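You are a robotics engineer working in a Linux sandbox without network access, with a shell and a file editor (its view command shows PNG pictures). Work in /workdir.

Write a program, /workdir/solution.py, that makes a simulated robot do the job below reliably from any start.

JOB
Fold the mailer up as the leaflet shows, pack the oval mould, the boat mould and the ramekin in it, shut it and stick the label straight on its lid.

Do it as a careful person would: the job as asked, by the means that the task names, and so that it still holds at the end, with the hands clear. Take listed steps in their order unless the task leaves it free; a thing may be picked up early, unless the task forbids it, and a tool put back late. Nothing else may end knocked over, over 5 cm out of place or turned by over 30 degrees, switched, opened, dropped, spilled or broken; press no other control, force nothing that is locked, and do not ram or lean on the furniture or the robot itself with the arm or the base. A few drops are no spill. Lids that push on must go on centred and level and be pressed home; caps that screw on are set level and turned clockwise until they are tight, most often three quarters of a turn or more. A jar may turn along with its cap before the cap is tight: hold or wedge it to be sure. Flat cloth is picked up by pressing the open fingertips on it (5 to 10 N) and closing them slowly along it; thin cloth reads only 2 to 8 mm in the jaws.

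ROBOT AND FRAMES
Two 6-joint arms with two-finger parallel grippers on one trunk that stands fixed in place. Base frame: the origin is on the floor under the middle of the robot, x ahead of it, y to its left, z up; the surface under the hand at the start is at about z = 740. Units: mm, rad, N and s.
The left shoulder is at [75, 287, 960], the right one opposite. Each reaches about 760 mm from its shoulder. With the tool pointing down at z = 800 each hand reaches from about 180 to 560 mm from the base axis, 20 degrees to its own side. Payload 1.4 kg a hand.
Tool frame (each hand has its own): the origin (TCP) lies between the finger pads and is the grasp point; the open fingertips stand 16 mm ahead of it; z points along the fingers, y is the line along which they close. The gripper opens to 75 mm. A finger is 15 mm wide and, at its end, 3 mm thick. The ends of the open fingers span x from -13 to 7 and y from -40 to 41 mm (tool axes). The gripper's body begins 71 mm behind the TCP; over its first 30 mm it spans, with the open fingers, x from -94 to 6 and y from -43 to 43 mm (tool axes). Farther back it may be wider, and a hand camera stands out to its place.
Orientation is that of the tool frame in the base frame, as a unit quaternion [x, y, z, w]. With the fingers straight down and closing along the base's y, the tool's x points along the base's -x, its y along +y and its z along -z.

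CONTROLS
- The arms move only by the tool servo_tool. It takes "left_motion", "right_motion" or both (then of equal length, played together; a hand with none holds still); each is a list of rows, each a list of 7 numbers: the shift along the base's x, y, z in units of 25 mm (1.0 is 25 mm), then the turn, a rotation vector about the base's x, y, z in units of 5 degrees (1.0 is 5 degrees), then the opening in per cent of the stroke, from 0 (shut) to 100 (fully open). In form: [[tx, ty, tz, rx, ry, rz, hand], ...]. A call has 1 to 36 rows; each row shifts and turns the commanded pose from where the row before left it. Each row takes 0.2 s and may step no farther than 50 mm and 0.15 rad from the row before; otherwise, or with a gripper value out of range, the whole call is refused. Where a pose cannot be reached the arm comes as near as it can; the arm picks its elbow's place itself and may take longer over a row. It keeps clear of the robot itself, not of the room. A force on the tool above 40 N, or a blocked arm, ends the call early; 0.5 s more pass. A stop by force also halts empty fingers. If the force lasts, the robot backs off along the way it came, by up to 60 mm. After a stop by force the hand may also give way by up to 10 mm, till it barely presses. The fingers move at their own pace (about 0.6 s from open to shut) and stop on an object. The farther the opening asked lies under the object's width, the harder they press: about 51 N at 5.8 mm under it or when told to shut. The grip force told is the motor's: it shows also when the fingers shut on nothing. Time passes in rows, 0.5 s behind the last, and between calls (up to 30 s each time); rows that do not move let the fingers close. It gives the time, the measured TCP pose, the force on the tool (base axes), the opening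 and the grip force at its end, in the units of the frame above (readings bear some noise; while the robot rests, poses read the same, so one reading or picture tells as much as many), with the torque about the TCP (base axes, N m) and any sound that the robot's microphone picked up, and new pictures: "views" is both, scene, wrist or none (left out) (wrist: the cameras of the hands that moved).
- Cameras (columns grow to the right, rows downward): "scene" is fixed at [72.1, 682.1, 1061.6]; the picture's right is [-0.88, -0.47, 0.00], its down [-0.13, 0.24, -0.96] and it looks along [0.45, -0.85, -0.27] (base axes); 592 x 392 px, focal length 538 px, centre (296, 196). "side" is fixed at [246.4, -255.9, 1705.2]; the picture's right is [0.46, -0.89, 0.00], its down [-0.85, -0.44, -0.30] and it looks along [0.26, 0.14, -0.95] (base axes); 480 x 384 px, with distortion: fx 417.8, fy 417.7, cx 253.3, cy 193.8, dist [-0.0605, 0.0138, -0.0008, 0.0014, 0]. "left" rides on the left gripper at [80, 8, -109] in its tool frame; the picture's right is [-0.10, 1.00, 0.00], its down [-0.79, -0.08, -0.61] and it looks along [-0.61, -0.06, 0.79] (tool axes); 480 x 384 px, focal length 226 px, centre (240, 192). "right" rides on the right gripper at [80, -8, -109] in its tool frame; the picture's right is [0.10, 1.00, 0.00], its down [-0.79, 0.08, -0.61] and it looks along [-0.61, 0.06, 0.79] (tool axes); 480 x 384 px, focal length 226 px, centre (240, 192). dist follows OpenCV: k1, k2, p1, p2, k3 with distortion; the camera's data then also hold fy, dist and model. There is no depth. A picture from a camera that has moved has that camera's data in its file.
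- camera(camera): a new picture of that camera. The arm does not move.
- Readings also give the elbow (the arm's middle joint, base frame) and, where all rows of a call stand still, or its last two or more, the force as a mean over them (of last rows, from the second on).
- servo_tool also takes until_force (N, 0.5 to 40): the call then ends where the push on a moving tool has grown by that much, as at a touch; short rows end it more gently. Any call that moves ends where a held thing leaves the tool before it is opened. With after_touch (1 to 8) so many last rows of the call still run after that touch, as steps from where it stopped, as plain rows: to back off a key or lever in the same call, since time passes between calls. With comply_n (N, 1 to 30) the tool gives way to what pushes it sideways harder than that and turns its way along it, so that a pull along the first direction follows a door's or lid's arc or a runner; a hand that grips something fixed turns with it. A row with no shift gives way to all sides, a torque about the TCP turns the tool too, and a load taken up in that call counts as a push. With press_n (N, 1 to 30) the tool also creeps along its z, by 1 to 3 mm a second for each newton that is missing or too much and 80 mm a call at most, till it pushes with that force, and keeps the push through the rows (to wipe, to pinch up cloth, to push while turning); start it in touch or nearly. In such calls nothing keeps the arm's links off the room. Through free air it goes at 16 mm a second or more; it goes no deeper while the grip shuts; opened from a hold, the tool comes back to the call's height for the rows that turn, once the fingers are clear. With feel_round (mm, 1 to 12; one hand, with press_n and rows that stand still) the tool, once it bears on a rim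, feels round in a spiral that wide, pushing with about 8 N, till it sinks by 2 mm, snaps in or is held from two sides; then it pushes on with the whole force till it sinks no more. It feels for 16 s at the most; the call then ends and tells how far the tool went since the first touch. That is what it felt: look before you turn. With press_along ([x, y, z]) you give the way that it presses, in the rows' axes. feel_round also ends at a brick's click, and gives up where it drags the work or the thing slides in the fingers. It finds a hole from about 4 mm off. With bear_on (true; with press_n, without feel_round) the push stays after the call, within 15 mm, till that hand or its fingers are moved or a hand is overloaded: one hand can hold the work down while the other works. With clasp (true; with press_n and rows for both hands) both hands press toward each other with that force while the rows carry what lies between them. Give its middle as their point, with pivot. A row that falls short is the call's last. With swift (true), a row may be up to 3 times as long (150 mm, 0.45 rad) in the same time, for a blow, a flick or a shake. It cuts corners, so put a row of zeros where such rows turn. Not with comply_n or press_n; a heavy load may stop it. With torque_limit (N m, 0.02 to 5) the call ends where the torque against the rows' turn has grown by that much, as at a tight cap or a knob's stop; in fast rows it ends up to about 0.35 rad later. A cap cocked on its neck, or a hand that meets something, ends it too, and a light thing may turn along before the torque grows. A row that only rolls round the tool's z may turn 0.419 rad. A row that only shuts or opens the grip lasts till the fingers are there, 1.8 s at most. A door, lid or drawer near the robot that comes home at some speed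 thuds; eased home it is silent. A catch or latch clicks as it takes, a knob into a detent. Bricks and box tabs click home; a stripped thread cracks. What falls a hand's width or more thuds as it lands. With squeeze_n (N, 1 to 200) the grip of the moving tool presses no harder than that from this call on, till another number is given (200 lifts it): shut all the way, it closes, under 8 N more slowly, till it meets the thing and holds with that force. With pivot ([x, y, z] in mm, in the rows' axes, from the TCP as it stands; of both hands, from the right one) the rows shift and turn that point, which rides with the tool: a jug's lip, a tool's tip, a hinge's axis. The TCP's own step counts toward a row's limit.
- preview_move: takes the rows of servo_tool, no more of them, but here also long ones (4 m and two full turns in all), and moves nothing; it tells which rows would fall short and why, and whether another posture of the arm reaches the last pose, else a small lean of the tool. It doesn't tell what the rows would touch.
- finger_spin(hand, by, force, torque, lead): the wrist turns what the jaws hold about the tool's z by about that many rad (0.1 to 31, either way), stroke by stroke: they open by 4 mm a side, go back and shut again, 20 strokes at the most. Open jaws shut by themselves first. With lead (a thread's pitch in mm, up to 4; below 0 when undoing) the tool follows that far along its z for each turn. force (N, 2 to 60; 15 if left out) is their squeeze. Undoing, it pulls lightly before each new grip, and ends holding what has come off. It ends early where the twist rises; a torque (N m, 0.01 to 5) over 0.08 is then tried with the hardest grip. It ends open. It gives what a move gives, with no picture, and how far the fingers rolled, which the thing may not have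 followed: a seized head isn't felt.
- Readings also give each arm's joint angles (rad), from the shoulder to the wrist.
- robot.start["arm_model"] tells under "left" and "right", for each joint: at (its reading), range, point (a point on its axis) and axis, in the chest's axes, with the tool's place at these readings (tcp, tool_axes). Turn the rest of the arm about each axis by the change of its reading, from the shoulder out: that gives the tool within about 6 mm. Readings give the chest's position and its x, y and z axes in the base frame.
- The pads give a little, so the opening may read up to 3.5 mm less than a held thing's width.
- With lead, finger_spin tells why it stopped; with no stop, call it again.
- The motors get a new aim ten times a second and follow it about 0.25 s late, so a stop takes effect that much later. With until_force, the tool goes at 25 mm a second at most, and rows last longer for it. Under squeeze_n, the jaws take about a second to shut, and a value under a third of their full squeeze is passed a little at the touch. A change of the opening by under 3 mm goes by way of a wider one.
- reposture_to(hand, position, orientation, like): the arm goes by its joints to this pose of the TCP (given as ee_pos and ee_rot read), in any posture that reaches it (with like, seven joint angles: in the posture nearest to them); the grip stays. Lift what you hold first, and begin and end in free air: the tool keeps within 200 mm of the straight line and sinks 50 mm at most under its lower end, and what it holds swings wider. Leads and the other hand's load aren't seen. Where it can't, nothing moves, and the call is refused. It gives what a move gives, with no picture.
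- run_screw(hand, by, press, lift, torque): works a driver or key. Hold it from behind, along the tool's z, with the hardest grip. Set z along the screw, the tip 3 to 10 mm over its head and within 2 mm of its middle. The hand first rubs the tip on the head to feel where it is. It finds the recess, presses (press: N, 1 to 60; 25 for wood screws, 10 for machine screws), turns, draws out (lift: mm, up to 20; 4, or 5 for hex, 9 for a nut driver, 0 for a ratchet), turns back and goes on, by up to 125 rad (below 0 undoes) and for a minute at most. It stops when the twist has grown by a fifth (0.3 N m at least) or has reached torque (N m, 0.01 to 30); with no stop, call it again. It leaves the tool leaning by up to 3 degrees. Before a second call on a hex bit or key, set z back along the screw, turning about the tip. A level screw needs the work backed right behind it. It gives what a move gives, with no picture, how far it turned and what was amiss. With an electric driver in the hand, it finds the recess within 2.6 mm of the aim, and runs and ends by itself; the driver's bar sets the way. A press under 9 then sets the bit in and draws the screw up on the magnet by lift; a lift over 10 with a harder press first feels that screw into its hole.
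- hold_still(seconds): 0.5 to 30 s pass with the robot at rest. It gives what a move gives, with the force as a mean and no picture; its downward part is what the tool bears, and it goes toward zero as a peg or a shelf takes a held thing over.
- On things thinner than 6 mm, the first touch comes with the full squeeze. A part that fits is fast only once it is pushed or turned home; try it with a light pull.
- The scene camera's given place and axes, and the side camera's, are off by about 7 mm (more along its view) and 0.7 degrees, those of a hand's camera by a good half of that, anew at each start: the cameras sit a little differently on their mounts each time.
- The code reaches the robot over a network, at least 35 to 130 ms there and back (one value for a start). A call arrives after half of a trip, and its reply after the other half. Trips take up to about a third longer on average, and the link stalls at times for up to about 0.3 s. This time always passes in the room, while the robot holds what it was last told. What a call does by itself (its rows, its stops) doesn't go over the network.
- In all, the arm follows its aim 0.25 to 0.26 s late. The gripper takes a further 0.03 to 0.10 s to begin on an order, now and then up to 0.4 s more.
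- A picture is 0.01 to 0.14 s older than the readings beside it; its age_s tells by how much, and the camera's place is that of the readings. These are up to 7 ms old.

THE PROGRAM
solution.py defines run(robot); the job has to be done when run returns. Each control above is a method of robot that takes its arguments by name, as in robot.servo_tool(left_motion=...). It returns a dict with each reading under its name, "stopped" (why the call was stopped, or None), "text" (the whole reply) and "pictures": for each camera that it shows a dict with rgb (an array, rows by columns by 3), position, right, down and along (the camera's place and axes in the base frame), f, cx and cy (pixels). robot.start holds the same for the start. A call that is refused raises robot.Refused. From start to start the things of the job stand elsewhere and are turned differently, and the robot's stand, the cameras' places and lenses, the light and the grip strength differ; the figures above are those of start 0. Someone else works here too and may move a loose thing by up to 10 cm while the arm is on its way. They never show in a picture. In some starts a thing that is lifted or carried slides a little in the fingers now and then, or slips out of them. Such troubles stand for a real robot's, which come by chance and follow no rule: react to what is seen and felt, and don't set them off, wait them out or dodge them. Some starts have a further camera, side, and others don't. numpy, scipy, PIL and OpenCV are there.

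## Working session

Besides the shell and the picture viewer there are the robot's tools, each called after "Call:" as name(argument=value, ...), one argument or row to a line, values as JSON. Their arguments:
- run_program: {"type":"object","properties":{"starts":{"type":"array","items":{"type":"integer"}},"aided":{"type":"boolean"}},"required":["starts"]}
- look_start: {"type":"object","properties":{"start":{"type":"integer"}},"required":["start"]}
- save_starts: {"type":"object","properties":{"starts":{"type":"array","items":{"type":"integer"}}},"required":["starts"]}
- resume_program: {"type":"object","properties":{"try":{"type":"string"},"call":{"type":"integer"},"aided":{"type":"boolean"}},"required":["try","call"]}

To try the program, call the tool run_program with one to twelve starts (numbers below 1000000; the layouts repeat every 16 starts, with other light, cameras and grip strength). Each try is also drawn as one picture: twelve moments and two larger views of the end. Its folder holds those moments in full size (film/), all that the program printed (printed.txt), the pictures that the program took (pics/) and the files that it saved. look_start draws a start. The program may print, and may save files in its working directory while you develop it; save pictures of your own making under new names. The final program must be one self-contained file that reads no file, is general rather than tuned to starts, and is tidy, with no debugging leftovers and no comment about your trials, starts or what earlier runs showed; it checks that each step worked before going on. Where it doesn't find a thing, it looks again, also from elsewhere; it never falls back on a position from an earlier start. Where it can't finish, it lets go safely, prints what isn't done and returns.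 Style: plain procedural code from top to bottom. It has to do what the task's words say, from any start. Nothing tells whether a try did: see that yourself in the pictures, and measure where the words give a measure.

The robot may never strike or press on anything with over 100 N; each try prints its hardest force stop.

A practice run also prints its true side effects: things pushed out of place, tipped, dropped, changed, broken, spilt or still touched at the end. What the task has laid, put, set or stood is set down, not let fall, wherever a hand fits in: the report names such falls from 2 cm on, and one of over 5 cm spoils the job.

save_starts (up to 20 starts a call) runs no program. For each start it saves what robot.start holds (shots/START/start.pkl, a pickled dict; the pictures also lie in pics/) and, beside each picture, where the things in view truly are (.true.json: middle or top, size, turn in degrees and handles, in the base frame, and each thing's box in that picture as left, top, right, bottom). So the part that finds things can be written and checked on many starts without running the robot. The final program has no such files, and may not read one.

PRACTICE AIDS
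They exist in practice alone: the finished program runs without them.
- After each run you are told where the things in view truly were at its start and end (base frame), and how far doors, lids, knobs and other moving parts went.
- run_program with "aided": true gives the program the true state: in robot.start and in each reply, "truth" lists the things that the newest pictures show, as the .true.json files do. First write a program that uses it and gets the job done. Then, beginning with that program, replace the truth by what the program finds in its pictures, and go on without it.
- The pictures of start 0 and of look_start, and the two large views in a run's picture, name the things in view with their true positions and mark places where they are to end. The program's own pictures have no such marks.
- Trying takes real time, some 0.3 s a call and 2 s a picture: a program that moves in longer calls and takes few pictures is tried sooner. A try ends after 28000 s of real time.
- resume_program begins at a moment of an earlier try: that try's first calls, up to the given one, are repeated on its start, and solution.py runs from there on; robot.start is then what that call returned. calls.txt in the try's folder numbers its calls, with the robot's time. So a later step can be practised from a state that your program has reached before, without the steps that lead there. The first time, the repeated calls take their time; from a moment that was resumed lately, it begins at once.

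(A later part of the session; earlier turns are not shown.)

Call:
run_program(
  starts=[56,57,58,59,60,61,62,63,64,65,66,67],
)

```text
start 56: the program ran to its end; ended at 795 s after 450 calls; force stops 0; side effects: none; picture: runs/105_start56/film.png
truly, at the start (base frame, mm): mailer middle [275.0, -117.0, 741.0], turned -90.0 degrees; oval mould middle [281.0, -426.0, 749.0], turned -66.0 degrees; mailer inside top [279.0, -117.0, 743.0], turned -90.0 degrees; boat mould middle [511.0, 170.0, 748.0], turned 128.0 degrees; ramekin middle [419.0, 116.0, 751.0], turned -2.0 degrees; label middle [448.0, -364.0, 815.0], turned -71.0 degrees; mailer left outer wall middle [275.0, 1.0, 741.0], turned to -0.0 degrees (shut 90.0, open 0.0); mailer right wall top middle [276.0, -267.0, 741.0], turned to -0.0 degrees (shut 90.0, open 0.0); mailer right outer wall middle [276.0, -234.0, 741.0], turned to -0.0 degrees (shut 90.0, open 0.0); mailer left wall top middle [275.0, 33.0, 741.0], turned to -0.0 degrees (shut 90.0, open 0.0); mailer right inner wall middle [276.0, -298.0, 741.0], turned to -0.0 degrees (shut 90.0, open 0.0); mailer right back ear middle [355.0, -224.0, 741.0], turned to 0.0 degrees (shut 90.0, open 0.0); mailer left inner wall middle [275.0, 65.0, 741.0], turned to -0.0 degrees (shut 90.0, open 0.0); mailer left front ear middle [196.0, -10.0, 741.0], turned to -0.0 degrees (shut 90.0, open 0.0); mailer left back ear middle [354.0, -9.0, 741.0], turned to 0.0 degrees (shut 90.0, open 0.0); mailer right front ear middle [197.0, -225.0, 741.0], turned to -0.0 degrees (shut 90.0, open 0.0)
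truly, at the end (base frame, mm): mailer middle [396.0, -24.0, 741.0], turned -89.0 degrees; oval mould middle [320.0, -395.0, 749.0], turned -65.0 degrees; mailer inside top [400.0, -24.0, 743.0], turned -89.0 degrees; boat mould middle [511.0, 170.0, 748.0], turned 128.0 degrees; ramekin middle [429.0, 219.0, 751.0], turned -55.0 degrees; label middle [448.0, -364.0, 815.0], turned -71.0 degrees; mailer right lid wing middle [453.0, -121.0, 850.0], turned to 0.0 degrees (shut 90.0, open 0.0); mailer right wall top middle [398.0, -109.0, 800.0], turned to 88.3 degrees (shut 90.0, open 0.0); fluted gold cup middle [344.0, 300.0, 753.0], turned -128.0 degrees; plain silver cup middle [268.0, 300.0, 753.0], turned -128.0 degrees; mailer right front ear middle [367.0, -109.0, 771.0], turned to 89.4 degrees (shut 90.0, open 0.0); mailer right outer wall middle [398.0, -112.0, 771.0], turned to 89.5 degrees (shut 90.0, open 0.0); mailer left lid wing middle [450.0, 75.0, 850.0], turned to -0.8 degrees (shut 90.0, open 0.0); mailer right inner wall middle [398.0, -105.0, 772.0], turned to 91.0 degrees (shut 90.0, open 0.0); mailer right back ear middle [426.0, -108.0, 769.0], turned to 89.4 degrees (shut 90.0, open 0.0); mailer left wall top middle [394.0, 62.0, 799.0], turned to 94.5 degrees (shut 90.0, open 0.0)
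truly, parts that move: mailer left outer wall turns from 90 (shut) to 0 (open) degrees: -0 at the start, -0.2 to 90.4 on the way, 89.5 at the end; mailer right wall top turns from 90 (shut) to 0 (open) degrees: -0 at the start, -0 to 98.5 on the way, 88.3 at the end; mailer right outer wall turns from 90 (shut) to 0 (open) degrees: -0 at the start, -0 to 90.4 on the way, 89.5 at the end; mailer left wall top turns from 90 (shut) to 0 (open) degrees: -0 at the start, -0 to 99 on the way, 94.5 at the end; mailer right inner wall turns from 90 (shut) to 0 (open) degrees: -0 at the start, -0 to 107.6 on the way, 91 at the end; mailer right back ear turns from 90 (shut) to 0 (open) degrees: 0 at the start, -78.4 to 172 on the way, 89.4 at the end; mailer left inner wall turns from 90 (shut) to 0 (open) degrees: -0 at the start, -0.1 to 108.6 on the way, 84.8 at the end; mailer left front ear turns from 90 (shut) to 0 (open) degrees: -0 at the start, -77.2 to 164.5 on the way, 89.4 at the end
Stopped: the oval cannot be packed. Not done: packing, the lid's wings, shutting the lid, the label.

start 57: the program ran to its end; ended at 1328 s after 725 calls; force stops 0; side effects: none; picture: runs/105_start57/film.png
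truly, at the start (base frame, mm): mailer middle [419.0, -167.0, 741.0], turned -55.0 degrees; oval mould middle [400.0, -396.0, 749.0], turned -60.0 degrees; mailer inside top [422.0, -165.0, 743.0], turned -55.0 degrees; boat mould middle [394.0, 113.0, 748.0], turned -74.0 degrees; ramekin middle [522.0, 109.0, 751.0], turned -141.0 degrees; label middle [581.0, -469.0, 815.0], turned -108.0 degrees; mailer left inner wall middle [315.0, -18.0, 741.0], turned to -0.0 degrees (shut 90.0, open 0.0); mailer left wall top middle [333.0, -44.0, 741.0], turned to -0.0 degrees (shut 90.0, open 0.0); mailer left outer wall middle [352.0, -70.0, 741.0], turned to -0.0 degrees (shut 90.0, open 0.0); mailer right front ear middle [415.0, -300.0, 741.0], turned to -0.0 degrees (shut 90.0, open 0.0); mailer left front ear middle [292.0, -124.0, 741.0], turned to -0.0 degrees (shut 90.0, open 0.0); mailer front wall middle [353.0, -213.0, 741.0], turned to 0.0 degrees (shut 90.0, open 0.0); mailer left back ear middle [423.0, -34.0, 741.0], turned to 0.0 degrees (shut 90.0, open 0.0); mailer right outer wall middle [486.0, -264.0, 741.0], turned to -0.0 degrees (shut 90.0, open 0.0); mailer right wall top middle [504.0, -290.0, 741.0], turned to -0.0 degrees (shut 90.0, open 0.0); mailer left lid wing middle [494.0, 5.0, 741.0], turned to 0.0 degrees (shut 90.0, open 0.0)
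truly, at the end (base frame, mm): mailer middle [388.0, -50.0, 741.0], turned -91.0 degrees; mailer inside top [392.0, -51.0, 743.0], turned -91.0 degrees; boat mould middle [385.0, -102.0, 751.0], turned -110.0 degrees; ramekin middle [398.0, -61.0, 754.0], turned 136.0 degrees; label middle [383.0, -69.0, 799.0], turned -92.0 degrees; mailer right wall top middle [387.0, -136.0, 800.0], turned to 83.4 degrees (shut 90.0, open 0.0); plain silver cup middle [368.0, 250.0, 753.0], turned -128.0 degrees; mailer right front ear middle [355.0, -135.0, 771.0], turned to 89.4 degrees (shut 90.0, open 0.0); mailer right outer wall middle [386.0, -139.0, 771.0], turned to 89.5 degrees (shut 90.0, open 0.0); mailer right lid wing middle [388.0, -126.0, 776.0], turned to 92.9 degrees (shut 90.0, open 0.0); mailer right inner wall middle [387.0, -132.0, 772.0], turned to 95.8 degrees (shut 90.0, open 0.0); plain silver cup middle [368.0, 325.0, 753.0], turned -141.0 degrees; mailer right back ear middle [415.0, -136.0, 769.0], turned to 89.5 degrees (shut 90.0, open 0.0); fluted gold cup middle [444.0, 250.0, 753.0], turned -128.0 degrees; mailer lid middle [388.0, -50.0, 797.0], turned to 91.3 degrees (shut 90.0, open 0.0); fluted gold cup middle [444.0, 325.0, 753.0], turned -141.0 degrees
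truly, parts that move: mailer left inner wall turns from 90 (shut) to 0 (open) degrees: -0 at the start, -0.1 to 110.8 on the way, 85 at the end; mailer left wall top turns from 90 (shut) to 0 (open) degrees: -0 at the start, -0 to 98.7 on the way, 94.3 at the end; mailer left outer wall turns from 90 (shut) to 0 (open) degrees: -0 at the start, -0.2 to 90.5 on the way, 89.5 at the end; mailer right front ear turns from 90 (shut) to 0 (open) degrees: -0 at the start, -77.3 to 164.4 on the way, 89.4 at the end; mailer left front ear turns from 90 (shut) to 0 (open) degrees: -0 at the start, -77.3 to 164.4 on the way, 89.4 at the end; mailer front wall turns from 90 (shut) to 0 (open) degrees: 0 at the start, 0 to 161 on the way, 85.3 at the end; mailer left back ear turns from 90 (shut) to 0 (open) degrees: 0 at the start, -42.5 to 172 on the way, 89.5 at the end; mailer right outer wall turns from 90 (shut) to 0 (open) degrees: -0 at the start, -0 to 89.8 on the way, 89.5 at the end
The mailer is folded, packed, shut and labelled.

start 58: the program ran to its end; ended at 1259 s after 678 calls; force stops 0; side effects: none; picture: runs/105_start58/film.png
truly, at the start (base frame, mm): mailer middle [479.0, 9.0, 741.0], turned -100.0 degrees; oval mould middle [430.0, -268.0, 749.0], turned 3.0 degrees; mailer inside top [483.0, 8.0, 743.0], turned -100.0 degrees; boat mould middle [490.0, 304.0, 748.0], turned -69.0 degrees; ramekin middle [614.0, 239.0, 751.0], turned 30.0 degrees; label middle [553.0, -331.0, 815.0], turned -79.0 degrees; mailer right front ear middle [383.0, -83.0, 741.0], turned to -0.0 degrees (shut 90.0, open 0.0); mailer right inner wall middle [448.0, -170.0, 741.0], turned to -0.0 degrees (shut 90.0, open 0.0); mailer right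 wall top middle [453.0, -139.0, 741.0], turned to -0.0 degrees (shut 90.0, open 0.0); mailer left front ear middle [420.0, 128.0, 741.0], turned to -0.0 degrees (shut 90.0, open 0.0); mailer right outer wall middle [459.0, -107.0, 741.0], turned to -0.0 degrees (shut 90.0, open 0.0); mailer front wall middle [400.0, 23.0, 741.0], turned to 0.0 degrees (shut 90.0, open 0.0); mailer left outer wall middle [499.0, 124.0, 741.0], turned to -0.0 degrees (shut 90.0, open 0.0); mailer right back ear middle [538.0, -111.0, 741.0], turned to 0.0 degrees (shut 90.0, open 0.0); mailer left wall top middle [505.0, 156.0, 741.0], turned to -0.0 degrees (shut 90.0, open 0.0); mailer left inner wall middle [510.0, 187.0, 741.0], turned to -0.0 degrees (shut 90.0, open 0.0)
truly, at the end (base frame, mm): mailer middle [398.0, -29.0, 741.0], turned -91.0 degrees; oval mould middle [394.0, 18.0, 752.0], turned 96.0 degrees; mailer inside top [402.0, -29.0, 743.0], turned -91.0 degrees; boat mould middle [394.0, -75.0, 751.0], turned -108.0 degrees; ramekin middle [413.0, -31.0, 754.0], turned -61.0 degrees; label middle [398.0, -51.0, 800.0], turned -91.0 degrees; mailer right wall top middle [396.0, -114.0, 800.0], turned to 81.4 degrees (shut 90.0, open 0.0); mailer right front ear middle [365.0, -113.0, 771.0], turned to 89.4 degrees (shut 90.0, open 0.0); mailer right outer wall middle [396.0, -117.0, 771.0], turned to 89.6 degrees (shut 90.0, open 0.0); mailer right inner wall middle [397.0, -110.0, 772.0], turned to 97.8 degrees (shut 90.0, open 0.0); mailer right lid wing middle [398.0, -105.0, 776.0], turned to 92.3 degrees (shut 90.0, open 0.0); mailer left wall top middle [400.0, 56.0, 799.0], turned to 94.0 degrees (shut 90.0, open 0.0); mailer lid middle [399.0, -29.0, 797.0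], turned to 91.5 degrees (shut 90.0, open 0.0); mailer left front ear middle [368.0, 57.0, 771.0], turned to 89.4 degrees (shut 90.0, open 0.0); mailer front wall middle [344.0, -28.0, 770.0], turned to 84.9 degrees (shut 90.0, open 0.0); mailer tuck flap middle [349.0, -28.0, 769.0], turned to 88.0 degrees (shut 90.0, open 0.0)
truly, parts that move: mailer right front ear turns from 90 (shut) to 0 (open) degrees: -0 at the start, -78.9 to 164.3 on the way, 89.4 at the end; mailer right inner wall turns from 90 (shut) to 0 (open) degrees: -0 at the start, -0 to 109.5 on the way, 97.8 at the end; mailer right wall top turns from 90 (shut) to 0 (open) degrees: -0 at the start, -0 to 98.6 on the way, 81.4 at the end; mailer left front ear turns from 90 (shut) to 0 (open) degrees: -0 at the start, -78.9 to 165.7 on the way, 89.4 at the end; mailer right outer wall turns from 90 (shut) to 0 (open) degrees: -0 at the start, -0 to 90.1 on the way, 89.6 at the end; mailer front wall turns from 90 (shut) to 0 (open) degrees: 0 at the start, 0 to 161.6 on the way, 84.9 at the end; mailer left outer wall turns from 90 (shut) to 0 (open) degrees: -0 at the start, -0.2 to 90.5 on the way, 89.5 at the end; mailer right back ear turns from 90 (shut) to 0 (open) degrees: 0 at the start, -69.2 to 172 on the way, 89.5 at the end
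The mailer is folded, packed, shut and labelled.

start 59: the program ran to its end; ended at 1227 s after 702 calls; force stops 0; side effects: none; picture: runs/105_start59/film.png
truly, at the start (base frame, mm): mailer middle [427.0, -25.0, 741.0], turned -90.0 degrees; oval mould middle [450.0, -374.0, 749.0], turned -26.0 degrees; mailer inside top [431.0, -25.0, 743.0], turned -90.0 degrees; boat mould middle [470.0, 304.0, 748.0], turned 167.0 degrees; ramekin middle [577.0, 300.0, 751.0], turned 129.0 degrees; label middle [524.0, -355.0, 815.0], turned -90.0 degrees; mailer right front ear middle [348.0, -132.0, 741.0], turned to -0.0 degrees (shut 90.0, open 0.0); mailer left front ear middle [348.0, 83.0, 741.0], turned to -0.0 degrees (shut 90.0, open 0.0); mailer right wall top middle [427.0, -174.0, 741.0], turned to -0.0 degrees (shut 90.0, open 0.0); mailer right inner wall middle [427.0, -206.0, 741.0], turned to -0.0 degrees (shut 90.0, open 0.0); mailer right outer wall middle [427.0, -142.0, 741.0], turned to -0.0 degrees (shut 90.0, open 0.0); mailer left wall top middle [427.0, 125.0, 741.0], turned to -0.0 degrees (shut 90.0, open 0.0); mailer left inner wall middle [427.0, 157.0, 741.0], turned to -0.0 degrees (shut 90.0, open 0.0); mailer left outer wall middle [427.0, 93.0, 741.0], turned to -0.0 degrees (shut 90.0, open 0.0); mailer front wall middle [347.0, -24.0, 741.0], turned to -0.0 degrees (shut 90.0, open 0.0); mailer right back ear middle [506.0, -132.0, 741.0], turned to 0.0 degrees (shut 90.0, open 0.0)
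truly, at the end (base frame, mm): mailer middle [398.0, 5.0, 741.0], turned -89.0 degrees; oval mould middle [396.0, 52.0, 752.0], turned 105.0 degrees; mailer inside top [402.0, 5.0, 743.0], turned -89.0 degrees; boat mould middle [400.0, -44.0, 751.0], turned 73.0 degrees; ramekin middle [416.0, -3.0, 754.0], turned 38.0 degrees; label middle [400.0, -14.0, 799.0], turned -89.0 degrees; mailer right wall top middle [399.0, -80.0, 800.0], turned to 86.8 degrees (shut 90.0, open 0.0); mailer left wall top middle [396.0, 91.0, 799.0], turned to 93.9 degrees (shut 90.0, open 0.0); mailer right front ear middle [369.0, -80.0, 770.0], turned to 89.4 degrees (shut 90.0, open 0.0); mailer right outer wall middle [400.0, -83.0, 771.0], turned to 89.5 degrees (shut 90.0, open 0.0); mailer right inner wall middle [399.0, -76.0, 772.0], turned to 92.5 degrees (shut 90.0, open 0.0); mailer right lid wing middle [400.0, -71.0, 776.0], turned to 92.2 degrees (shut 90.0, open 0.0); mailer left front ear middle [365.0, 90.0, 770.0], turned to 89.4 degrees (shut 90.0, open 0.0); mailer left outer wall middle [396.0, 94.0, 771.0], turned to 89.5 degrees (shut 90.0, open 0.0); mailer right back ear middle [428.0, -79.0, 769.0], turned to 89.5 degrees (shut 90.0, open 0.0); mailer left lid wing middle [397.0, 82.0, 776.0], turned to 91.6 degrees (shut 90.0, open 0.0)
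truly, parts that move: mailer right front ear turns from 90 (shut) to 0 (open) degrees: -0 at the start, -77.4 to 164.7 on the way, 89.4 at the end; mailer left front ear turns from 90 (shut) to 0 (open) degrees: -0 at the start, -77.4 to 164.5 on the way, 89.4 at the end; mailer right wall top turns from 90 (shut) to 0 (open) degrees: -0 at the start, -0 to 99.3 on the way, 86.8 at the end; mailer right inner wall turns from 90 (shut) to 0 (open) degrees: -0 at the start, -0.1 to 107.5 on the way, 92.5 at the end; mailer right outer wall turns from 90 (shut) to 0 (open) degrees: -0 at the start, -0 to 90.4 on the way, 89.5 at the end; mailer left wall top turns from 90 (shut) to 0 (open) degrees: -0 at the start, -0 to 98.9 on the way, 93.9 at the end; mailer left inner wall turns from 90 (shut) to 0 (open) degrees: -0 at the start, -0.1 to 110.5 on the way, 85.4 at the end; mailer left outer wall turns from 90 (shut) to 0 (open) degrees: -0 at the start, -0.2 to 90.5 on the way, 89.5 at the end
The mailer is folded, packed, shut and labelled.

start 60: the program ran to its end; ended at 1269 s after 721 calls; force stops 0; side effects: none; picture: runs/105_start60/film.png
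truly, at the start (base frame, mm): mailer middle [437.0, 12.0, 741.0], turned -60.0 degrees; oval mould middle [419.0, -245.0, 749.0], turned -64.0 degrees; mailer inside top [440.0, 14.0, 743.0], turned -60.0 degrees; boat mould middle [356.0, 181.0, 751.0], turned 27.0 degrees; ramekin middle [585.0, 287.0, 751.0], turned -96.0 degrees; label middle [516.0, -356.0, 815.0], turned -82.0 degrees; mailer right front ear middle [422.0, -121.0, 741.0], turned to -0.0 degrees (shut 90.0, open 0.0); mailer left inner wall middle [347.0, 169.0, 741.0], turned to 0.0 degrees (shut 90.0, open 0.0); mailer left wall top middle [363.0, 142.0, 741.0], turned to -0.0 degrees (shut 90.0, open 0.0); mailer left outer wall middle [379.0, 114.0, 741.0], turned to -0.0 degrees (shut 90.0, open 0.0); mailer left front ear middle [315.0, 66.0, 742.0], turned to -0.0 degrees (shut 90.0, open 0.0); mailer front wall middle [367.0, -28.0, 741.0], turned to -0.0 degrees (shut 90.0, open 0.0); mailer right outer wall middle [495.0, -90.0, 741.0], turned to -0.0 degrees (shut 90.0, open 0.0); mailer right wall top middle [511.0, -118.0, 741.0], turned to 0.0 degrees (shut 90.0, open 0.0); mailer right inner wall middle [527.0, -146.0, 741.0], turned to 0.0 degrees (shut 90.0, open 0.0); mailer left back ear middle [452.0, 144.0, 741.0], turned to 0.0 degrees (shut 90.0, open 0.0)
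truly, at the end (base frame, mm): mailer middle [391.0, -12.0, 741.0], turned -91.0 degrees; oval mould middle [388.0, 27.0, 752.0], turned -77.0 degrees; mailer inside top [395.0, -12.0, 743.0], turned -91.0 degrees; boat mould middle [382.0, -58.0, 751.0], turned 77.0 degrees; ramekin middle [410.0, -22.0, 754.0], turned 177.0 degrees; label middle [391.0, -32.0, 799.0], turned -91.0 degrees; mailer left wall top middle [393.0, 73.0, 799.0], turned to 94.2 degrees (shut 90.0, open 0.0); mailer right wall top middle [388.0, -97.0, 800.0], turned to 90.2 degrees (shut 90.0, open 0.0); mailer right front ear middle [357.0, -96.0, 771.0], turned to 89.4 degrees (shut 90.0, open 0.0); mailer left front ear middle [361.0, 74.0, 771.0], turned to 89.4 degrees (shut 90.0, open 0.0); mailer right outer wall middle [388.0, -101.0, 771.0], turned to 89.5 degrees (shut 90.0, open 0.0); mailer left outer wall middle [393.0, 76.0, 771.0], turned to 89.5 degrees (shut 90.0, open 0.0); mailer right inner wall middle [388.0, -94.0, 771.0], turned to 89.1 degrees (shut 90.0, open 0.0); mailer left lid wing middle [393.0, 64.0, 776.0], turned to 92.4 degrees (shut 90.0, open 0.0); mailer right lid wing middle [390.0, -88.0, 776.0], turned to 92.1 degrees (shut 90.0, open 0.0); mailer left inner wall middle [393.0, 69.0, 771.0], turned to 85.0 degrees (shut 90.0, open 0.0)
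truly, parts that move: mailer right front ear turns from 90 (shut) to 0 (open) degrees: -0 at the start, -78.9 to 165 on the way, 89.4 at the end; mailer left inner wall turns from 90 (shut) to 0 (open) degrees: 0 at the start, 0 to 108.5 on the way, 85 at the end; mailer left wall top turns from 90 (shut) to 0 (open) degrees: -0 at the start, -0.3 to 98.9 on the way, 94.2 at the end; mailer left outer wall turns from 90 (shut) to 0 (open) degrees: -0 at the start, -0.2 to 90.5 on the way, 89.5 at the end; mailer left front ear turns from 90 (shut) to 0 (open) degrees: -0 at the start, -78.9 to 164.4 on the way, 89.4 at the end; mailer front wall turns from 90 (shut) to 0 (open) degrees: -0 at the start, -0 to 161.5 on the way, 85.3 at the end; mailer right outer wall turns from 90 (shut) to 0 (open) degrees: -0 at the start, -0 to 90.4 on the way, 89.5 at the end; mailer right wall top turns from 90 (shut) to 0 (open) degrees: 0 at the start, 0 to 99.1 on the way, 90.2 at the end
The mailer is folded, packed, shut and labelled.

start 61: the program ran to its end; ended at 1149 s after 644 calls; force stops 3, the hardest at 40 N; side effects: none; picture: runs/105_start61/film.png
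truly, at the start (base frame, mm): mailer middle [347.0, 46.0, 741.0], turned -83.0 degrees; oval mould middle [323.0, -254.0, 749.0], turned 2.0 degrees; mailer inside top [351.0, 47.0, 743.0], turned -83.0 degrees; boat mould middle [601.0, 220.0, 748.0], turned -169.0 degrees; ramekin middle [408.0, 311.0, 751.0], turned -78.0 degrees; label middle [470.0, -311.0, 815.0], turned -69.0 degrees; mailer right front ear middle [282.0, -70.0, 741.0], turned to -0.0 degrees (shut 90.0, open 0.0); mailer right outer wall middle [362.0, -70.0, 741.0], turned to -0.0 degrees (shut 90.0, open 0.0); mailer right wall top middle [366.0, -102.0, 741.0], turned to -0.0 degrees (shut 90.0, open 0.0); mailer right inner wall middle [370.0, -133.0, 741.0], turned to -0.0 degrees (shut 90.0, open 0.0); mailer left outer wall middle [332.0, 163.0, 741.0], turned to -0.0 degrees (shut 90.0, open 0.0); mailer right back ear middle [439.0, -50.0, 741.0], turned to 0.0 degrees (shut 90.0, open 0.0); mailer front wall middle [267.0, 36.0, 741.0], turned to 0.0 degrees (shut 90.0, open 0.0); mailer left front ear middle [254.0, 143.0, 741.0], turned to -0.0 degrees (shut 90.0, open 0.0); mailer left wall top middle [327.0, 195.0, 741.0], turned to -0.0 degrees (shut 90.0, open 0.0); mailer left back ear middle [411.0, 163.0, 741.0], turned to 0.0 degrees (shut 90.0, open 0.0)
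truly, at the end (base frame, mm): mailer middle [398.0, 31.0, 742.0], turned -80.0 degrees; oval mould middle [387.0, 83.0, 752.0], turned -69.0 degrees; mailer inside top [402.0, 31.0, 743.0], turned -80.0 degrees; boat mould middle [377.0, 29.0, 751.0], turned -132.0 degrees; ramekin middle [420.0, 43.0, 754.0], turned -162.0 degrees; label middle [470.0, -311.0, 815.0], turned -69.0 degrees; mailer left lid wing middle [415.0, 110.0, 850.0], turned to 93.8 degrees (shut 90.0, open 0.0); mailer left wall top middle [383.0, 114.0, 799.0], turned to 95.0 degrees (shut 90.0, open 0.0); mailer left outer wall middle [382.0, 118.0, 771.0], turned to 89.6 degrees (shut 90.0, open 0.0); mailer left front ear middle [353.0, 109.0, 771.0], turned to 89.4 degrees (shut 90.0, open 0.0); mailer left inner wall middle [384.0, 111.0, 771.0], turned to 85.3 degrees (shut 90.0, open 0.0); mailer tuck flap middle [451.0, 40.0, 925.0], turned to 0.3 degrees (shut 90.0, open 0.0); mailer left back ear middle [411.0, 119.0, 769.0], turned to 89.5 degrees (shut 90.0, open 0.0); mailer lid middle [449.0, 40.0, 849.0], turned to -2.7 degrees (shut 90.0, open 0.0); mailer right lid wing middle [442.0, -39.0, 850.0], turned to 92.3 degrees (shut 90.0, open 0.0); mailer right wall top middle [414.0, -53.0, 800.0], turned to 83.9 degrees (shut 90.0, open 0.0)
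truly, parts that move: mailer right front ear turns from 90 (shut) to 0 (open) degrees: -0 at the start, -78.9 to 163.8 on the way, 89.4 at the end; mailer right outer wall turns from 90 (shut) to 0 (open) degrees: -0 at the start, -0 to 90.4 on the way, 89.5 at the end; mailer right wall top turns from 90 (shut) to 0 (open) degrees: -0 at the start, -0 to 98.8 on the way, 83.9 at the end; mailer right inner wall turns from 90 (shut) to 0 (open) degrees: -0 at the start, -0.1 to 103.9 on the way, 95.3 at the end; mailer left outer wall turns from 90 (shut) to 0 (open) degrees: -0 at the start, -0.2 to 90.4 on the way, 89.6 at the end; mailer right back ear turns from 90 (shut) to 0 (open) degrees: 0 at the start, -75.4 to 172 on the way, 89.5 at the end; mailer front wall turns from 90 (shut) to 0 (open) degrees: 0 at the start, -0.1 to 161.6 on the way, 86.2 at the end; mailer left front ear turns from 90 (shut) to 0 (open) degrees: -0 at the start, -78.9 to 164.6 on the way, 89.4 at the end
Stopped: the mailer is not to be seen. Not done: shutting the lid, the label.

start 62: the program ran to its end; ended at 1310 s after 743 calls; force stops 1, the hardest at 40 N; side effects: none; picture: runs/105_start62/film.png
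truly, at the start (base frame, mm): mailer middle [436.0, -7.0, 741.0], turned -84.0 degrees; oval mould middle [444.0, -297.0, 749.0], turned -34.0 degrees; mailer inside top [440.0, -7.0, 743.0], turned -84.0 degrees; boat mould middle [524.0, 210.0, 748.0], turned -6.0 degrees; ramekin middle [393.0, 255.0, 751.0], turned 132.0 degrees; label middle [542.0, -271.0, 815.0], turned -78.0 degrees; mailer left front ear middle [347.0, 92.0, 741.0], turned to -0.0 degrees (shut 90.0, open 0.0); mailer left wall top middle [422.0, 142.0, 741.0], turned to -0.0 degrees (shut 90.0, open 0.0); mailer left outer wall middle [425.0, 110.0, 741.0], turned to -0.0 degrees (shut 90.0, open 0.0); mailer left inner wall middle [419.0, 174.0, 741.0], turned to -0.0 degrees (shut 90.0, open 0.0); mailer front wall middle [356.0, -15.0, 741.0], turned to 0.0 degrees (shut 90.0, open 0.0); mailer right front ear middle [368.0, -121.0, 741.0], turned to -0.0 degrees (shut 90.0, open 0.0); mailer left back ear middle [504.0, 108.0, 741.0], turned to 0.0 degrees (shut 90.0, open 0.0); mailer right outer wall middle [447.0, -124.0, 741.0], turned to -0.0 degrees (shut 90.0, open 0.0); mailer right wall top middle [450.0, -156.0, 741.0], turned to -0.0 degrees (shut 90.0, open 0.0); mailer right inner wall middle [453.0, -187.0, 741.0], turned to -0.0 degrees (shut 90.0, open 0.0)
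truly, at the end (base frame, mm): mailer middle [388.0, 53.0, 741.0], turned -88.0 degrees; oval mould middle [386.0, 100.0, 752.0], turned -76.0 degrees; mailer inside top [392.0, 53.0, 743.0], turned -88.0 degrees; boat mould middle [385.0, 6.0, 751.0], turned 79.0 degrees; ramekin middle [393.0, 47.0, 754.0], turned -59.0 degrees; label middle [391.0, 27.0, 799.0], turned -88.0 degrees; mailer left wall top middle [384.0, 138.0, 799.0], turned to 94.0 degrees (shut 90.0, open 0.0); mailer left front ear middle [353.0, 137.0, 771.0], turned to 89.4 degrees (shut 90.0, open 0.0); mailer left outer wall middle [384.0, 142.0, 771.0], turned to 89.5 degrees (shut 90.0, open 0.0); mailer left lid wing middle [386.0, 129.0, 776.0], turned to 92.5 degrees (shut 90.0, open 0.0); mailer left inner wall middle [384.0, 135.0, 771.0], turned to 85.3 degrees (shut 90.0, open 0.0); mailer left back ear middle [413.0, 140.0, 769.0], turned to 89.5 degrees (shut 90.0, open 0.0); mailer lid middle [388.0, 53.0, 797.0], turned to 91.3 degrees (shut 90.0, open 0.0); mailer front wall middle [334.0, 51.0, 770.0], turned to 84.9 degrees (shut 90.0, open 0.0); mailer tuck flap middle [339.0, 51.0, 769.0], turned to 88.1 degrees (shut 90.0, open 0.0); mailer right wall top middle [392.0, -32.0, 799.0], turned to 93.5 degrees (shut 90.0, open 0.0)
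truly, parts that move: mailer left front ear turns from 90 (shut) to 0 (open) degrees: -0 at the start, -78.9 to 164.1 on the way, 89.4 at the end; mailer left wall top turns from 90 (shut) to 0 (open) degrees: -0 at the start, -0 to 98.7 on the way, 94 at the end; mailer left outer wall turns from 90 (shut) to 0 (open) degrees: -0 at the start, -0.2 to 90.5 on the way, 89.5 at the end; mailer left inner wall turns from 90 (shut) to 0 (open) degrees: -0 at the start, -0.1 to 106.2 on the way, 85.3 at the end; mailer front wall turns from 90 (shut) to 0 (open) degrees: 0 at the start, 0 to 161.7 on the way, 84.9 at the end; mailer right front ear turns from 90 (shut) to 0 (open) degrees: -0 at the start, -78.9 to 165.2 on the way, 89.4 at the end; mailer left back ear turns from 90 (shut) to 0 (open) degrees: 0 at the start, -65.5 to 172 on the way, 89.5 at the end; mailer right outer wall turns from 90 (shut) to 0 (open) degrees: -0 at the start, -0 to 89.9 on the way, 89.5 at the end
The mailer is folded, packed, shut and labelled.

start 63: the program ran to its end; ended at 490 s after 256 calls; force stops 0; side effects: none; picture: runs/105_start63/film.png
truly, at the start (base frame, mm): mailer middle [325.0, -41.0, 741.0], turned -57.0 degrees; oval mould middle [366.0, -331.0, 749.0], turned 49.0 degrees; mailer inside top [329.0, -39.0, 743.0], turned -57.0 degrees; boat mould middle [436.0, 140.0, 751.0], turned -15.0 degrees; ramekin middle [321.0, 251.0, 751.0], turned 89.0 degrees; label middle [450.0, -294.0, 815.0], turned -83.0 degrees; mailer left outer wall middle [261.0, 57.0, 741.0], turned to 0.0 degrees (shut 90.0, open 0.0); mailer left wall top middle [243.0, 84.0, 741.0], turned to 0.0 degrees (shut 90.0, open 0.0); mailer left inner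 wall middle [226.0, 111.0, 741.0], turned to 0.0 degrees (shut 90.0, open 0.0); mailer left back ear middle [333.0, 92.0, 741.0], turned to 0.0 degrees (shut 90.0, open 0.0); mailer left front ear middle [200.0, 6.0, 741.0], turned to -0.0 degrees (shut 90.0, open 0.0); mailer back wall middle [393.0, 4.0, 741.0], turned to -0.0 degrees (shut 90.0, open 0.0); mailer front wall middle [258.0, -85.0, 741.0], turned to -0.0 degrees (shut 90.0, open 0.0); mailer left lid wing middle [405.0, 129.0, 741.0], turned to -0.0 degrees (shut 90.0, open 0.0); mailer right front ear middle [318.0, -174.0, 742.0], turned to -0.0 degrees (shut 90.0, open 0.0); mailer lid middle [459.0, 47.0, 741.0], turned to -0.0 degrees (shut 90.0, open 0.0)
truly, at the end (base frame, mm): mailer middle [346.0, 33.0, 750.0], turned -91.0 degrees; oval mould middle [366.0, -331.0, 749.0], turned 49.0 degrees; mailer inside top [350.0, 33.0, 751.0], turned -91.0 degrees; boat mould middle [516.0, 214.0, 748.0], turned 54.0 degrees; ramekin middle [265.0, 279.0, 751.0], turned 150.0 degrees; label middle [450.0, -294.0, 815.0], turned -83.0 degrees; mailer left front ear middle [281.0, 136.0, 786.0], turned to -44.2 degrees (shut 90.0, open 0.0); mailer left inner wall middle [350.0, 215.0, 751.0], turned to -0.0 degrees (shut 90.0, open 0.0); mailer left wall top middle [349.0, 183.0, 750.0], turned to 1.2 degrees (shut 90.0, open 0.0); mailer left outer wall middle [348.0, 151.0, 750.0], turned to -0.0 degrees (shut 90.0, open 0.0); mailer right inner wall middle [342.0, -148.0, 750.0], turned to -0.0 degrees (shut 90.0, open 0.0); fluted gold cup middle [344.0, 350.0, 753.0], turned -128.0 degrees; mailer right wall top middle [343.0, -117.0, 750.0], turned to 0.2 degrees (shut 90.0, open 0.0); mailer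 left back ear middle [426.0, 139.0, 742.0], turned to 0.2 degrees (shut 90.0, open 0.0); plain silver cup middle [268.0, 350.0, 753.0], turned -128.0 degrees; label feeder middle [495.0, -289.0, 777.0], turned -83.0 degrees
truly, parts that move: mailer left outer wall turns from 90 (shut) to 0 (open) degrees: 0 at the start, -0.1 to 0.9 on the way, -0 at the end; mailer left wall top turns from 90 (shut) to 0 (open) degrees: 0 at the start, 0 to 1.3 on the way, 1.2 at the end; mailer left inner wall turns from 90 (shut) to 0 (open) degrees: 0 at the start, 0 to 0 on the way, -0 at the end; mailer left back ear turns from 90 (shut) to 0 (open) degrees: 0 at the start, 0 to 0.2 on the way, 0.2 at the end; mailer left front ear turns from 90 (shut) to 0 (open) degrees: -0 at the start, -78.9 to 0.1 on the way, -44.2 at the end; mailer back wall turns from 90 (shut) to 0 (open) degrees: -0 at the start, -0 to 62.5 on the way, 3.2 at the end; mailer front wall turns from 90 (shut) to 0 (open) degrees: -0 at the start, -0 to 161.7 on the way, 81 at the end; mailer left lid wing turns from 90 (shut) to 0 (open) degrees: -0 at the start, -0 to 0.4 on the way, 0.4 at the end
Stopped: the back wall does not stay up. Not done: front and back wall, the four ears, the side walls, packing, the lid's wings, shutting the lid, the label.

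start 64: the program ran to its end; ended at 1269 s after 704 calls; force stops 0; side effects: none; picture: runs/105_start64/film.png
truly, at the start (base frame, mm): mailer middle [385.0, -49.0, 741.0], turned -116.0 degrees; oval mould middle [408.0, -349.0, 749.0], turned 83.0 degrees; mailer inside top [389.0, -50.0, 743.0], turned -116.0 degrees; boat mould middle [366.0, 231.0, 748.0], turned 139.0 degrees; ramekin middle [589.0, 131.0, 751.0], turned 111.0 degrees; label middle [522.0, -366.0, 815.0], turned -82.0 degrees; mailer front wall middle [313.0, -13.0, 741.0], turned to 0.0 degrees (shut 90.0, open 0.0); mailer left front ear middle [362.0, 83.0, 741.0], turned to -0.0 degrees (shut 90.0, open 0.0); mailer right wall top middle [319.0, -183.0, 741.0], turned to -0.0 degrees (shut 90.0, open 0.0); mailer right inner wall middle [305.0, -211.0, 741.0], turned to -0.0 degrees (shut 90.0, open 0.0); mailer right outer wall middle [333.0, -154.0, 741.0], turned to -0.0 degrees (shut 90.0, open 0.0); mailer right front ear middle [267.0, -110.0, 741.0], turned to -0.0 degrees (shut 90.0, open 0.0); mailer left outer wall middle [438.0, 57.0, 741.0], turned to -0.0 degrees (shut 90.0, open 0.0); mailer left wall top middle [452.0, 86.0, 741.0], turned to -0.0 degrees (shut 90.0, open 0.0); mailer right back ear middle [408.0, -180.0, 741.0], turned to 0.0 degrees (shut 90.0, open 0.0); mailer left inner wall middle [466.0, 114.0, 741.0], turned to -0.0 degrees (shut 90.0, open 0.0)
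truly, at the end (base frame, mm): mailer middle [385.0, -3.0, 741.0], turned -91.0 degrees; oval mould middle [381.0, 43.0, 752.0], turned 99.0 degrees; mailer inside top [389.0, -3.0, 743.0], turned -91.0 degrees; boat mould middle [377.0, -52.0, 751.0], turned 76.0 degrees; ramekin middle [400.0, -13.0, 754.0], turned -67.0 degrees; label middle [382.0, -23.0, 799.0], turned -92.0 degrees; mailer right wall top middle [383.0, -88.0, 799.0], turned to 93.0 degrees (shut 90.0, open 0.0); mailer left wall top middle [387.0, 82.0, 799.0], turned to 94.6 degrees (shut 90.0, open 0.0); mailer right front ear middle [351.0, -87.0, 771.0], turned to 89.4 degrees (shut 90.0, open 0.0); mailer left front ear middle [356.0, 83.0, 771.0], turned to 89.4 degrees (shut 90.0, open 0.0); plain silver cup middle [318.0, 350.0, 753.0], turned -128.0 degrees; mailer right outer wall middle [383.0, -91.0, 771.0], turned to 89.5 degrees (shut 90.0, open 0.0); mailer left outer wall middle [387.0, 86.0, 771.0], turned to 89.5 degrees (shut 90.0, open 0.0); mailer right lid wing middle [384.0, -79.0, 776.0], turned to 91.9 degrees (shut 90.0, open 0.0); mailer right inner wall middle [383.0, -84.0, 771.0], turned to 86.3 degrees (shut 90.0, open 0.0); mailer left lid wing middle [388.0, 73.0, 776.0], turned to 91.8 degrees (shut 90.0, open 0.0)
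truly, parts that move: mailer front wall turns from 90 (shut) to 0 (open) degrees: 0 at the start, 0 to 160.9 on the way, 85.1 at the end; mailer left front ear turns from 90 (shut) to 0 (open) degrees: -0 at the start, -76.9 to 164.4 on the way, 89.4 at the end; mailer right wall top turns from 90 (shut) to 0 (open) degrees: -0 at the start, -0 to 99 on the way, 93 at the end; mailer right inner wall turns from 90 (shut) to 0 (open) degrees: -0 at the start, -0.1 to 109.4 on the way, 86.3 at the end; mailer right outer wall turns from 90 (shut) to 0 (open) degrees: -0 at the start, -0 to 90.3 on the way, 89.5 at the end; mailer right front ear turns from 90 (shut) to 0 (open) degrees: -0 at the start, -76.9 to 164.2 on the way, 89.4 at the end; mailer left outer wall turns from 90 (shut) to 0 (open) degrees: -0 at the start, -0.2 to 90.5 on the way, 89.5 at the end; mailer left wall top turns from 90 (shut) to 0 (open) degrees: -0 at the start, -0 to 98.2 on the way, 94.6 at the end
The mailer is folded, packed, shut and labelled.

start 65: the program ran to its end; ended at 637 s after 350 calls; force stops 1, the hardest at 40 N; side effects: none; picture: runs/105_start65/film.png
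truly, at the start (base frame, mm): mailer middle [446.0, -3.0, 741.0], turned -92.0 degrees; oval mould middle [504.0, -376.0, 749.0], turned -16.0 degrees; mailer inside top [450.0, -3.0, 743.0], turned -92.0 degrees; boat mould middle [445.0, 265.0, 748.0], turned 95.0 degrees; ramekin middle [641.0, 185.0, 751.0], turned 122.0 degrees; label middle [591.0, -348.0, 815.0], turned -102.0 degrees; mailer right front ear middle [364.0, -108.0, 741.0], turned to -0.0 degrees (shut 90.0, open 0.0); mailer left front ear middle [371.0, 107.0, 741.0], turned to -0.0 degrees (shut 90.0, open 0.0); mailer front wall middle [366.0, 0.0, 741.0], turned to 0.0 degrees (shut 90.0, open 0.0); mailer right wall top middle [442.0, -153.0, 741.0], turned to -0.0 degrees (shut 90.0, open 0.0); mailer right inner wall middle [441.0, -184.0, 741.0], turned to -0.0 degrees (shut 90.0, open 0.0); mailer right outer wall middle [443.0, -120.0, 741.0], turned to -0.0 degrees (shut 90.0, open 0.0); mailer left outer wall middle [450.0, 115.0, 741.0], turned to -0.0 degrees (shut 90.0, open 0.0); mailer left wall top middle [451.0, 147.0, 741.0], turned to -0.0 degrees (shut 90.0, open 0.0); mailer left inner wall middle [452.0, 178.0, 741.0], turned to -0.0 degrees (shut 90.0, open 0.0); mailer right back ear middle [522.0, -113.0, 741.0], turned to 0.0 degrees (shut 90.0, open 0.0)
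truly, at the end (base frame, mm): mailer middle [391.0, 3.0, 741.0], turned -89.0 degrees; oval mould middle [504.0, -376.0, 749.0], turned -16.0 degrees; mailer inside top [395.0, 4.0, 743.0], turned -89.0 degrees; boat mould middle [445.0, 265.0, 748.0], turned 95.0 degrees; ramekin middle [641.0, 185.0, 751.0], turned 122.0 degrees; label middle [591.0, -348.0, 815.0], turned -102.0 degrees; mailer left wall top middle [388.0, 134.0, 786.0], turned to 30.5 degrees (shut 90.0, open 0.0); mailer right inner wall middle [395.0, -177.0, 752.0], turned to 0.3 degrees (shut 90.0, open 0.0); mailer left inner wall middle [388.0, 110.0, 803.0], turned to 74.5 degrees (shut 90.0, open 0.0); mailer right wall top middle [394.0, -146.0, 748.0], turned to 0.9 degrees (shut 90.0, open 0.0); mailer right front ear middle [362.0, -85.0, 770.0], turned to 81.4 degrees (shut 90.0, open 0.0); mailer right lid wing middle [483.0, -93.0, 842.0], turned to 0.0 degrees (shut 90.0, open 0.0); mailer right outer wall middle [393.0, -114.0, 744.0], turned to 5.8 degrees (shut 90.0, open 0.0); mailer left front ear middle [358.0, 89.0, 770.0], turned to 85.5 degrees (shut 90.0, open 0.0); mailer left outer wall middle [388.0, 112.0, 762.0], turned to 45.0 degrees (shut 90.0, open 0.0); mailer left lid wing middle [479.0, 104.0, 842.0], turned to -1.2 degrees (shut 90.0, open 0.0)
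truly, parts that move: mailer right front ear turns from 90 (shut) to 0 (open) degrees: -0 at the start, -78.8 to 164.6 on the way, 81.4 at the end; mailer left front ear turns from 90 (shut) to 0 (open) degrees: -0 at the start, -78.8 to 163.7 on the way, 85.5 at the end; mailer front wall turns from 90 (shut) to 0 (open) degrees: 0 at the start, 0 to 161.3 on the way, 86.8 at the end; mailer right wall top turns from 90 (shut) to 0 (open) degrees: -0 at the start, -0 to 1 on the way, 0.9 at the end; mailer right inner wall turns from 90 (shut) to 0 (open) degrees: -0 at the start, -0 to 0.4 on the way, 0.3 at the end; mailer right outer wall turns from 90 (shut) to 0 (open) degrees: -0 at the start, -0 to 18.1 on the way, 5.8 at the end; mailer left outer wall turns from 90 (shut) to 0 (open) degrees: -0 at the start, -0.2 to 90.6 on the way, 45 at the end; mailer left wall top turns from 90 (shut) to 0 (open) degrees: -0 at the start, -0 to 67.5 on the way, 30.5 at the end
Stopped: the left side wall does not latch. Not done: the side walls, packing, the lid's wings, shutting the lid, the label.

start 66: the program ran to its end; ended at 1178 s after 669 calls; force stops 0; side effects: none; picture: runs/105_start66/film.png
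truly, at the start (base frame, mm): mailer middle [351.0, 76.0, 741.0], turned -111.0 degrees; oval mould middle [383.0, -329.0, 749.0], turned -145.0 degrees; mailer inside top [355.0, 75.0, 743.0], turned -111.0 degrees; boat mould middle [555.0, 209.0, 748.0], turned -34.0 degrees; ramekin middle [365.0, 321.0, 751.0], turned 77.0 degrees; label middle [483.0, -357.0, 815.0], turned -72.0 degrees; mailer right inner wall middle [287.0, -93.0, 741.0], turned to -0.0 degrees (shut 90.0, open 0.0); mailer right wall top middle [298.0, -64.0, 741.0], turned to -0.0 degrees (shut 90.0, open 0.0); mailer right outer wall middle [309.0, -34.0, 741.0], turned to -0.0 degrees (shut 90.0, open 0.0); mailer right back ear middle [387.0, -52.0, 741.0], turned to 0.0 degrees (shut 90.0, open 0.0); plain silver cup middle [318.0, 475.0, 753.0], turned -141.0 degrees; plain silver cup middle [318.0, 400.0, 753.0], turned -128.0 degrees; plain silver cup middle [318.0, 550.0, 753.0], turned -154.0 degrees; mailer right front ear middle [239.0, 4.0, 741.0], turned to -0.0 degrees (shut 90.0, open 0.0); fluted gold cup middle [394.0, 475.0, 753.0], turned -141.0 degrees; mailer right lid wing middle [466.0, -72.0, 741.0], turned to 0.0 degrees (shut 90.0, open 0.0)
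truly, at the end (base frame, mm): mailer middle [402.0, -14.0, 741.0], turned -92.0 degrees; oval mould middle [399.0, 30.0, 752.0], turned -81.0 degrees; boat mould middle [397.0, -62.0, 751.0], turned -108.0 degrees; ramekin middle [412.0, -20.0, 754.0], turned -20.0 degrees; label middle [397.0, -37.0, 799.0], turned -92.0 degrees; mailer right wall top middle [399.0, -100.0, 800.0], turned to 87.5 degrees (shut 90.0, open 0.0); mailer left wall top middle [404.0, 71.0, 799.0], turned to 93.5 degrees (shut 90.0, open 0.0); mailer right front ear middle [368.0, -99.0, 771.0], turned to 89.4 degrees (shut 90.0, open 0.0); mailer right outer wall middle [399.0, -103.0, 771.0], turned to 89.5 degrees (shut 90.0, open 0.0); mailer left front ear middle [372.0, 72.0, 771.0], turned to 89.4 degrees (shut 90.0, open 0.0); mailer right inner wall middle [399.0, -96.0, 772.0], turned to 91.8 degrees (shut 90.0, open 0.0); mailer right lid wing middle [400.0, -91.0, 776.0], turned to 91.9 degrees (shut 90.0, open 0.0); mailer left outer wall middle [404.0, 74.0, 771.0], turned to 89.5 degrees (shut 90.0, open 0.0); mailer left lid wing middle [405.0, 62.0, 776.0], turned to 91.9 degrees (shut 90.0, open 0.0); mailer left inner wall middle [404.0, 67.0, 771.0], turned to 85.8 degrees (shut 90.0, open 0.0); mailer left back ear middle [432.0, 70.0, 769.0], turned to 89.5 degrees (shut 90.0, open 0.0)
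truly, parts that move: mailer right inner wall turns from 90 (shut) to 0 (open) degrees: -0 at the start, -0.1 to 107 on the way, 91.8 at the end; mailer right wall top turns from 90 (shut) to 0 (open) degrees: -0 at the start, -0 to 98 on the way, 87.5 at the end; mailer right outer wall turns from 90 (shut) to 0 (open) degrees: -0 at the start, -0 to 90.4 on the way, 89.5 at the end; mailer right back ear turns from 90 (shut) to 0 (open) degrees: 0 at the start, -71.3 to 172 on the way, 89.5 at the end; mailer right front ear turns from 90 (shut) to 0 (open) degrees: -0 at the start, -76.6 to 164.9 on the way, 89.4 at the end; mailer right lid wing turns from 90 (shut) to 0 (open) degrees: 0 at the start, 0 to 172 on the way, 91.9 at the end; mailer left front ear turns from 90 (shut) to 0 (open) degrees: -0 at the start, -76.6 to 164 on the way, 89.4 at the end; mailer front wall turns from 90 (shut) to 0 (open) degrees: 0 at the start, 0 to 160.8 on the way, 84.8 at the end
The mailer is folded, packed, shut and labelled.

start 67: the program ran to its end; ended at 1726 s after 990 calls; force stops 2, the hardest at 43 N; side effects: none; picture: runs/105_start67/film.png
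truly, at the start (base frame, mm): mailer middle [403.0, -59.0, 741.0], turned -123.0 degrees; oval mould middle [344.0, -502.0, 749.0], turned 21.0 degrees; mailer inside top [406.0, -61.0, 743.0], turned -123.0 degrees; boat mould middle [375.0, 156.0, 748.0], turned -144.0 degrees; ramekin middle [597.0, 60.0, 751.0], turned 32.0 degrees; label middle [504.0, -471.0, 815.0], turned -82.0 degrees; plain silver cup middle [318.0, 400.0, 753.0], turned -154.0 degrees; plain silver cup middle [318.0, 325.0, 753.0], turned -141.0 degrees; plain silver cup middle [318.0, 475.0, 753.0], turned -167.0 degrees; fluted gold cup middle [394.0, 400.0, 753.0], turned -154.0 degrees; fluted gold cup middle [394.0, 325.0, 753.0], turned -141.0 degrees; fluted gold cup middle [394.0, 475.0, 753.0], turned -167.0 degrees; mailer right inner wall middle [304.0, -210.0, 741.0], turned to -0.0 degrees (shut 90.0, open 0.0); plain silver cup middle [318.0, 250.0, 753.0], turned -128.0 degrees; mailer right wall top middle [321.0, -184.0, 741.0], turned to -0.0 degrees (shut 90.0, open 0.0); mailer right outer wall middle [339.0, -157.0, 741.0], turned to -0.0 degrees (shut 90.0, open 0.0)
truly, at the end (base frame, mm): mailer middle [405.0, -198.0, 741.0], turned -90.0 degrees; oval mould middle [394.0, -150.0, 752.0], turned 85.0 degrees; mailer inside top [409.0, -198.0, 743.0], turned -90.0 degrees; boat mould middle [393.0, -246.0, 751.0], turned -105.0 degrees; ramekin middle [379.0, -201.0, 754.0], turned -108.0 degrees; label middle [504.0, -471.0, 815.0], turned -82.0 degrees; mailer tuck flap middle [354.0, -198.0, 856.0], turned to 53.5 degrees (shut 90.0, open 0.0); mailer lid middle [417.0, -198.0, 831.0], turned to 49.6 degrees (shut 90.0, open 0.0); mailer right lid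 wing middle [404.0, -274.0, 815.0], turned to 92.1 degrees (shut 90.0, open 0.0); mailer right wall top middle [406.0, -283.0, 800.0], turned to 81.2 degrees (shut 90.0, open 0.0); mailer left lid wing middle [403.0, -121.0, 815.0], turned to 92.0 degrees (shut 90.0, open 0.0); mailer front wall middle [351.0, -198.0, 770.0], turned to 85.4 degrees (shut 90.0, open 0.0); plain silver cup middle [318.0, 250.0, 753.0], turned -128.0 degrees; mailer right front ear middle [374.0, -283.0, 771.0], turned to 89.4 degrees (shut 90.0, open 0.0); mailer right inner wall middle [406.0, -279.0, 772.0], turned to 97.9 degrees (shut 90.0, open 0.0); mailer left wall top middle [405.0, -112.0, 799.0], turned to 91.9 degrees (shut 90.0, open 0.0)
truly, parts that move: mailer right inner wall turns from 90 (shut) to 0 (open) degrees: -0 at the start, -0 to 112.2 on the way, 97.9 at the end; mailer right wall top turns from 90 (shut) to 0 (open) degrees: -0 at the start, -0 to 98.2 on the way, 81.2 at the end; mailer right outer wall turns from 90 (shut) to 0 (open) degrees: -0 at the start, -0 to 90.1 on the way, 89.6 at the end; mailer right front ear turns from 90 (shut) to 0 (open) degrees: -0 at the start, -76.2 to 164.6 on the way, 89.4 at the end; mailer right back ear turns from 90 (shut) to 0 (open) degrees: 0 at the start, -73.2 to 172 on the way, 89.5 at the end; mailer left front ear turns from 90 (shut) to 0 (open) degrees: -0 at the start, -76.2 to 164 on the way, 89.4 at the end; mailer front wall turns from 90 (shut) to 0 (open) degrees: 0 at the start, 0 to 160.7 on the way, 85.4 at the end; mailer right lid wing turns from 90 (shut) to 0 (open) degrees: 0 at the start, 0 to 172 on the way, 92.1 at the end
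Stopped: out of reach. Not done: shutting the lid, the label.
```

```bash
cd /workdir; ls runs/105_start56 runs/105_start56/film | head -40; ls runs/105_start56/pics | tail -30 | tr '\n' ' '; sed -n '380,392p' runs/105_start56/calls.txt | cut -c1-250
```

```text
runs/105_start56:
calls.txt
film
film.png
pics
printed.txt
solution.py

runs/105_start56/film:
00_0s.png
01_25s.png
02_81s.png
03_107s.png
04_137s.png
05_194s.png
06_244s.png
07_344s.png
08_425s.png
09_533s.png
10_735s.png
11_795s.png
415_right.json 415_right.png 418_right.json 418_right.png 421_right.json 421_right.png 432_right.json 432_right.png 435_right.json 435_right.png 438_right.json 438_right.png 447_right.json 447_right.png 450_right.json 450_right.png 454_right.json 454_right.png 463_right.json 463_right.png 467_right.json 467_right.png 470_right.json 470_right.png 480_right.json 480_right.png 483_right.json 483_right.png 487_right.json 487_right.png 380 703.3 s servo_tool
381 705.5 s servo_tool
382 707.0 s servo_tool
383 708.1 s hold_still
384 709.2 s hold_still
385 709.2 s camera
386 711.3 s servo_tool
387 712.3 s hold_still
388 712.4 s camera
389 713.7 s servo_tool
390 714.7 s hold_still
391 714.8 s camera
392 716.3 s servo_tool
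```

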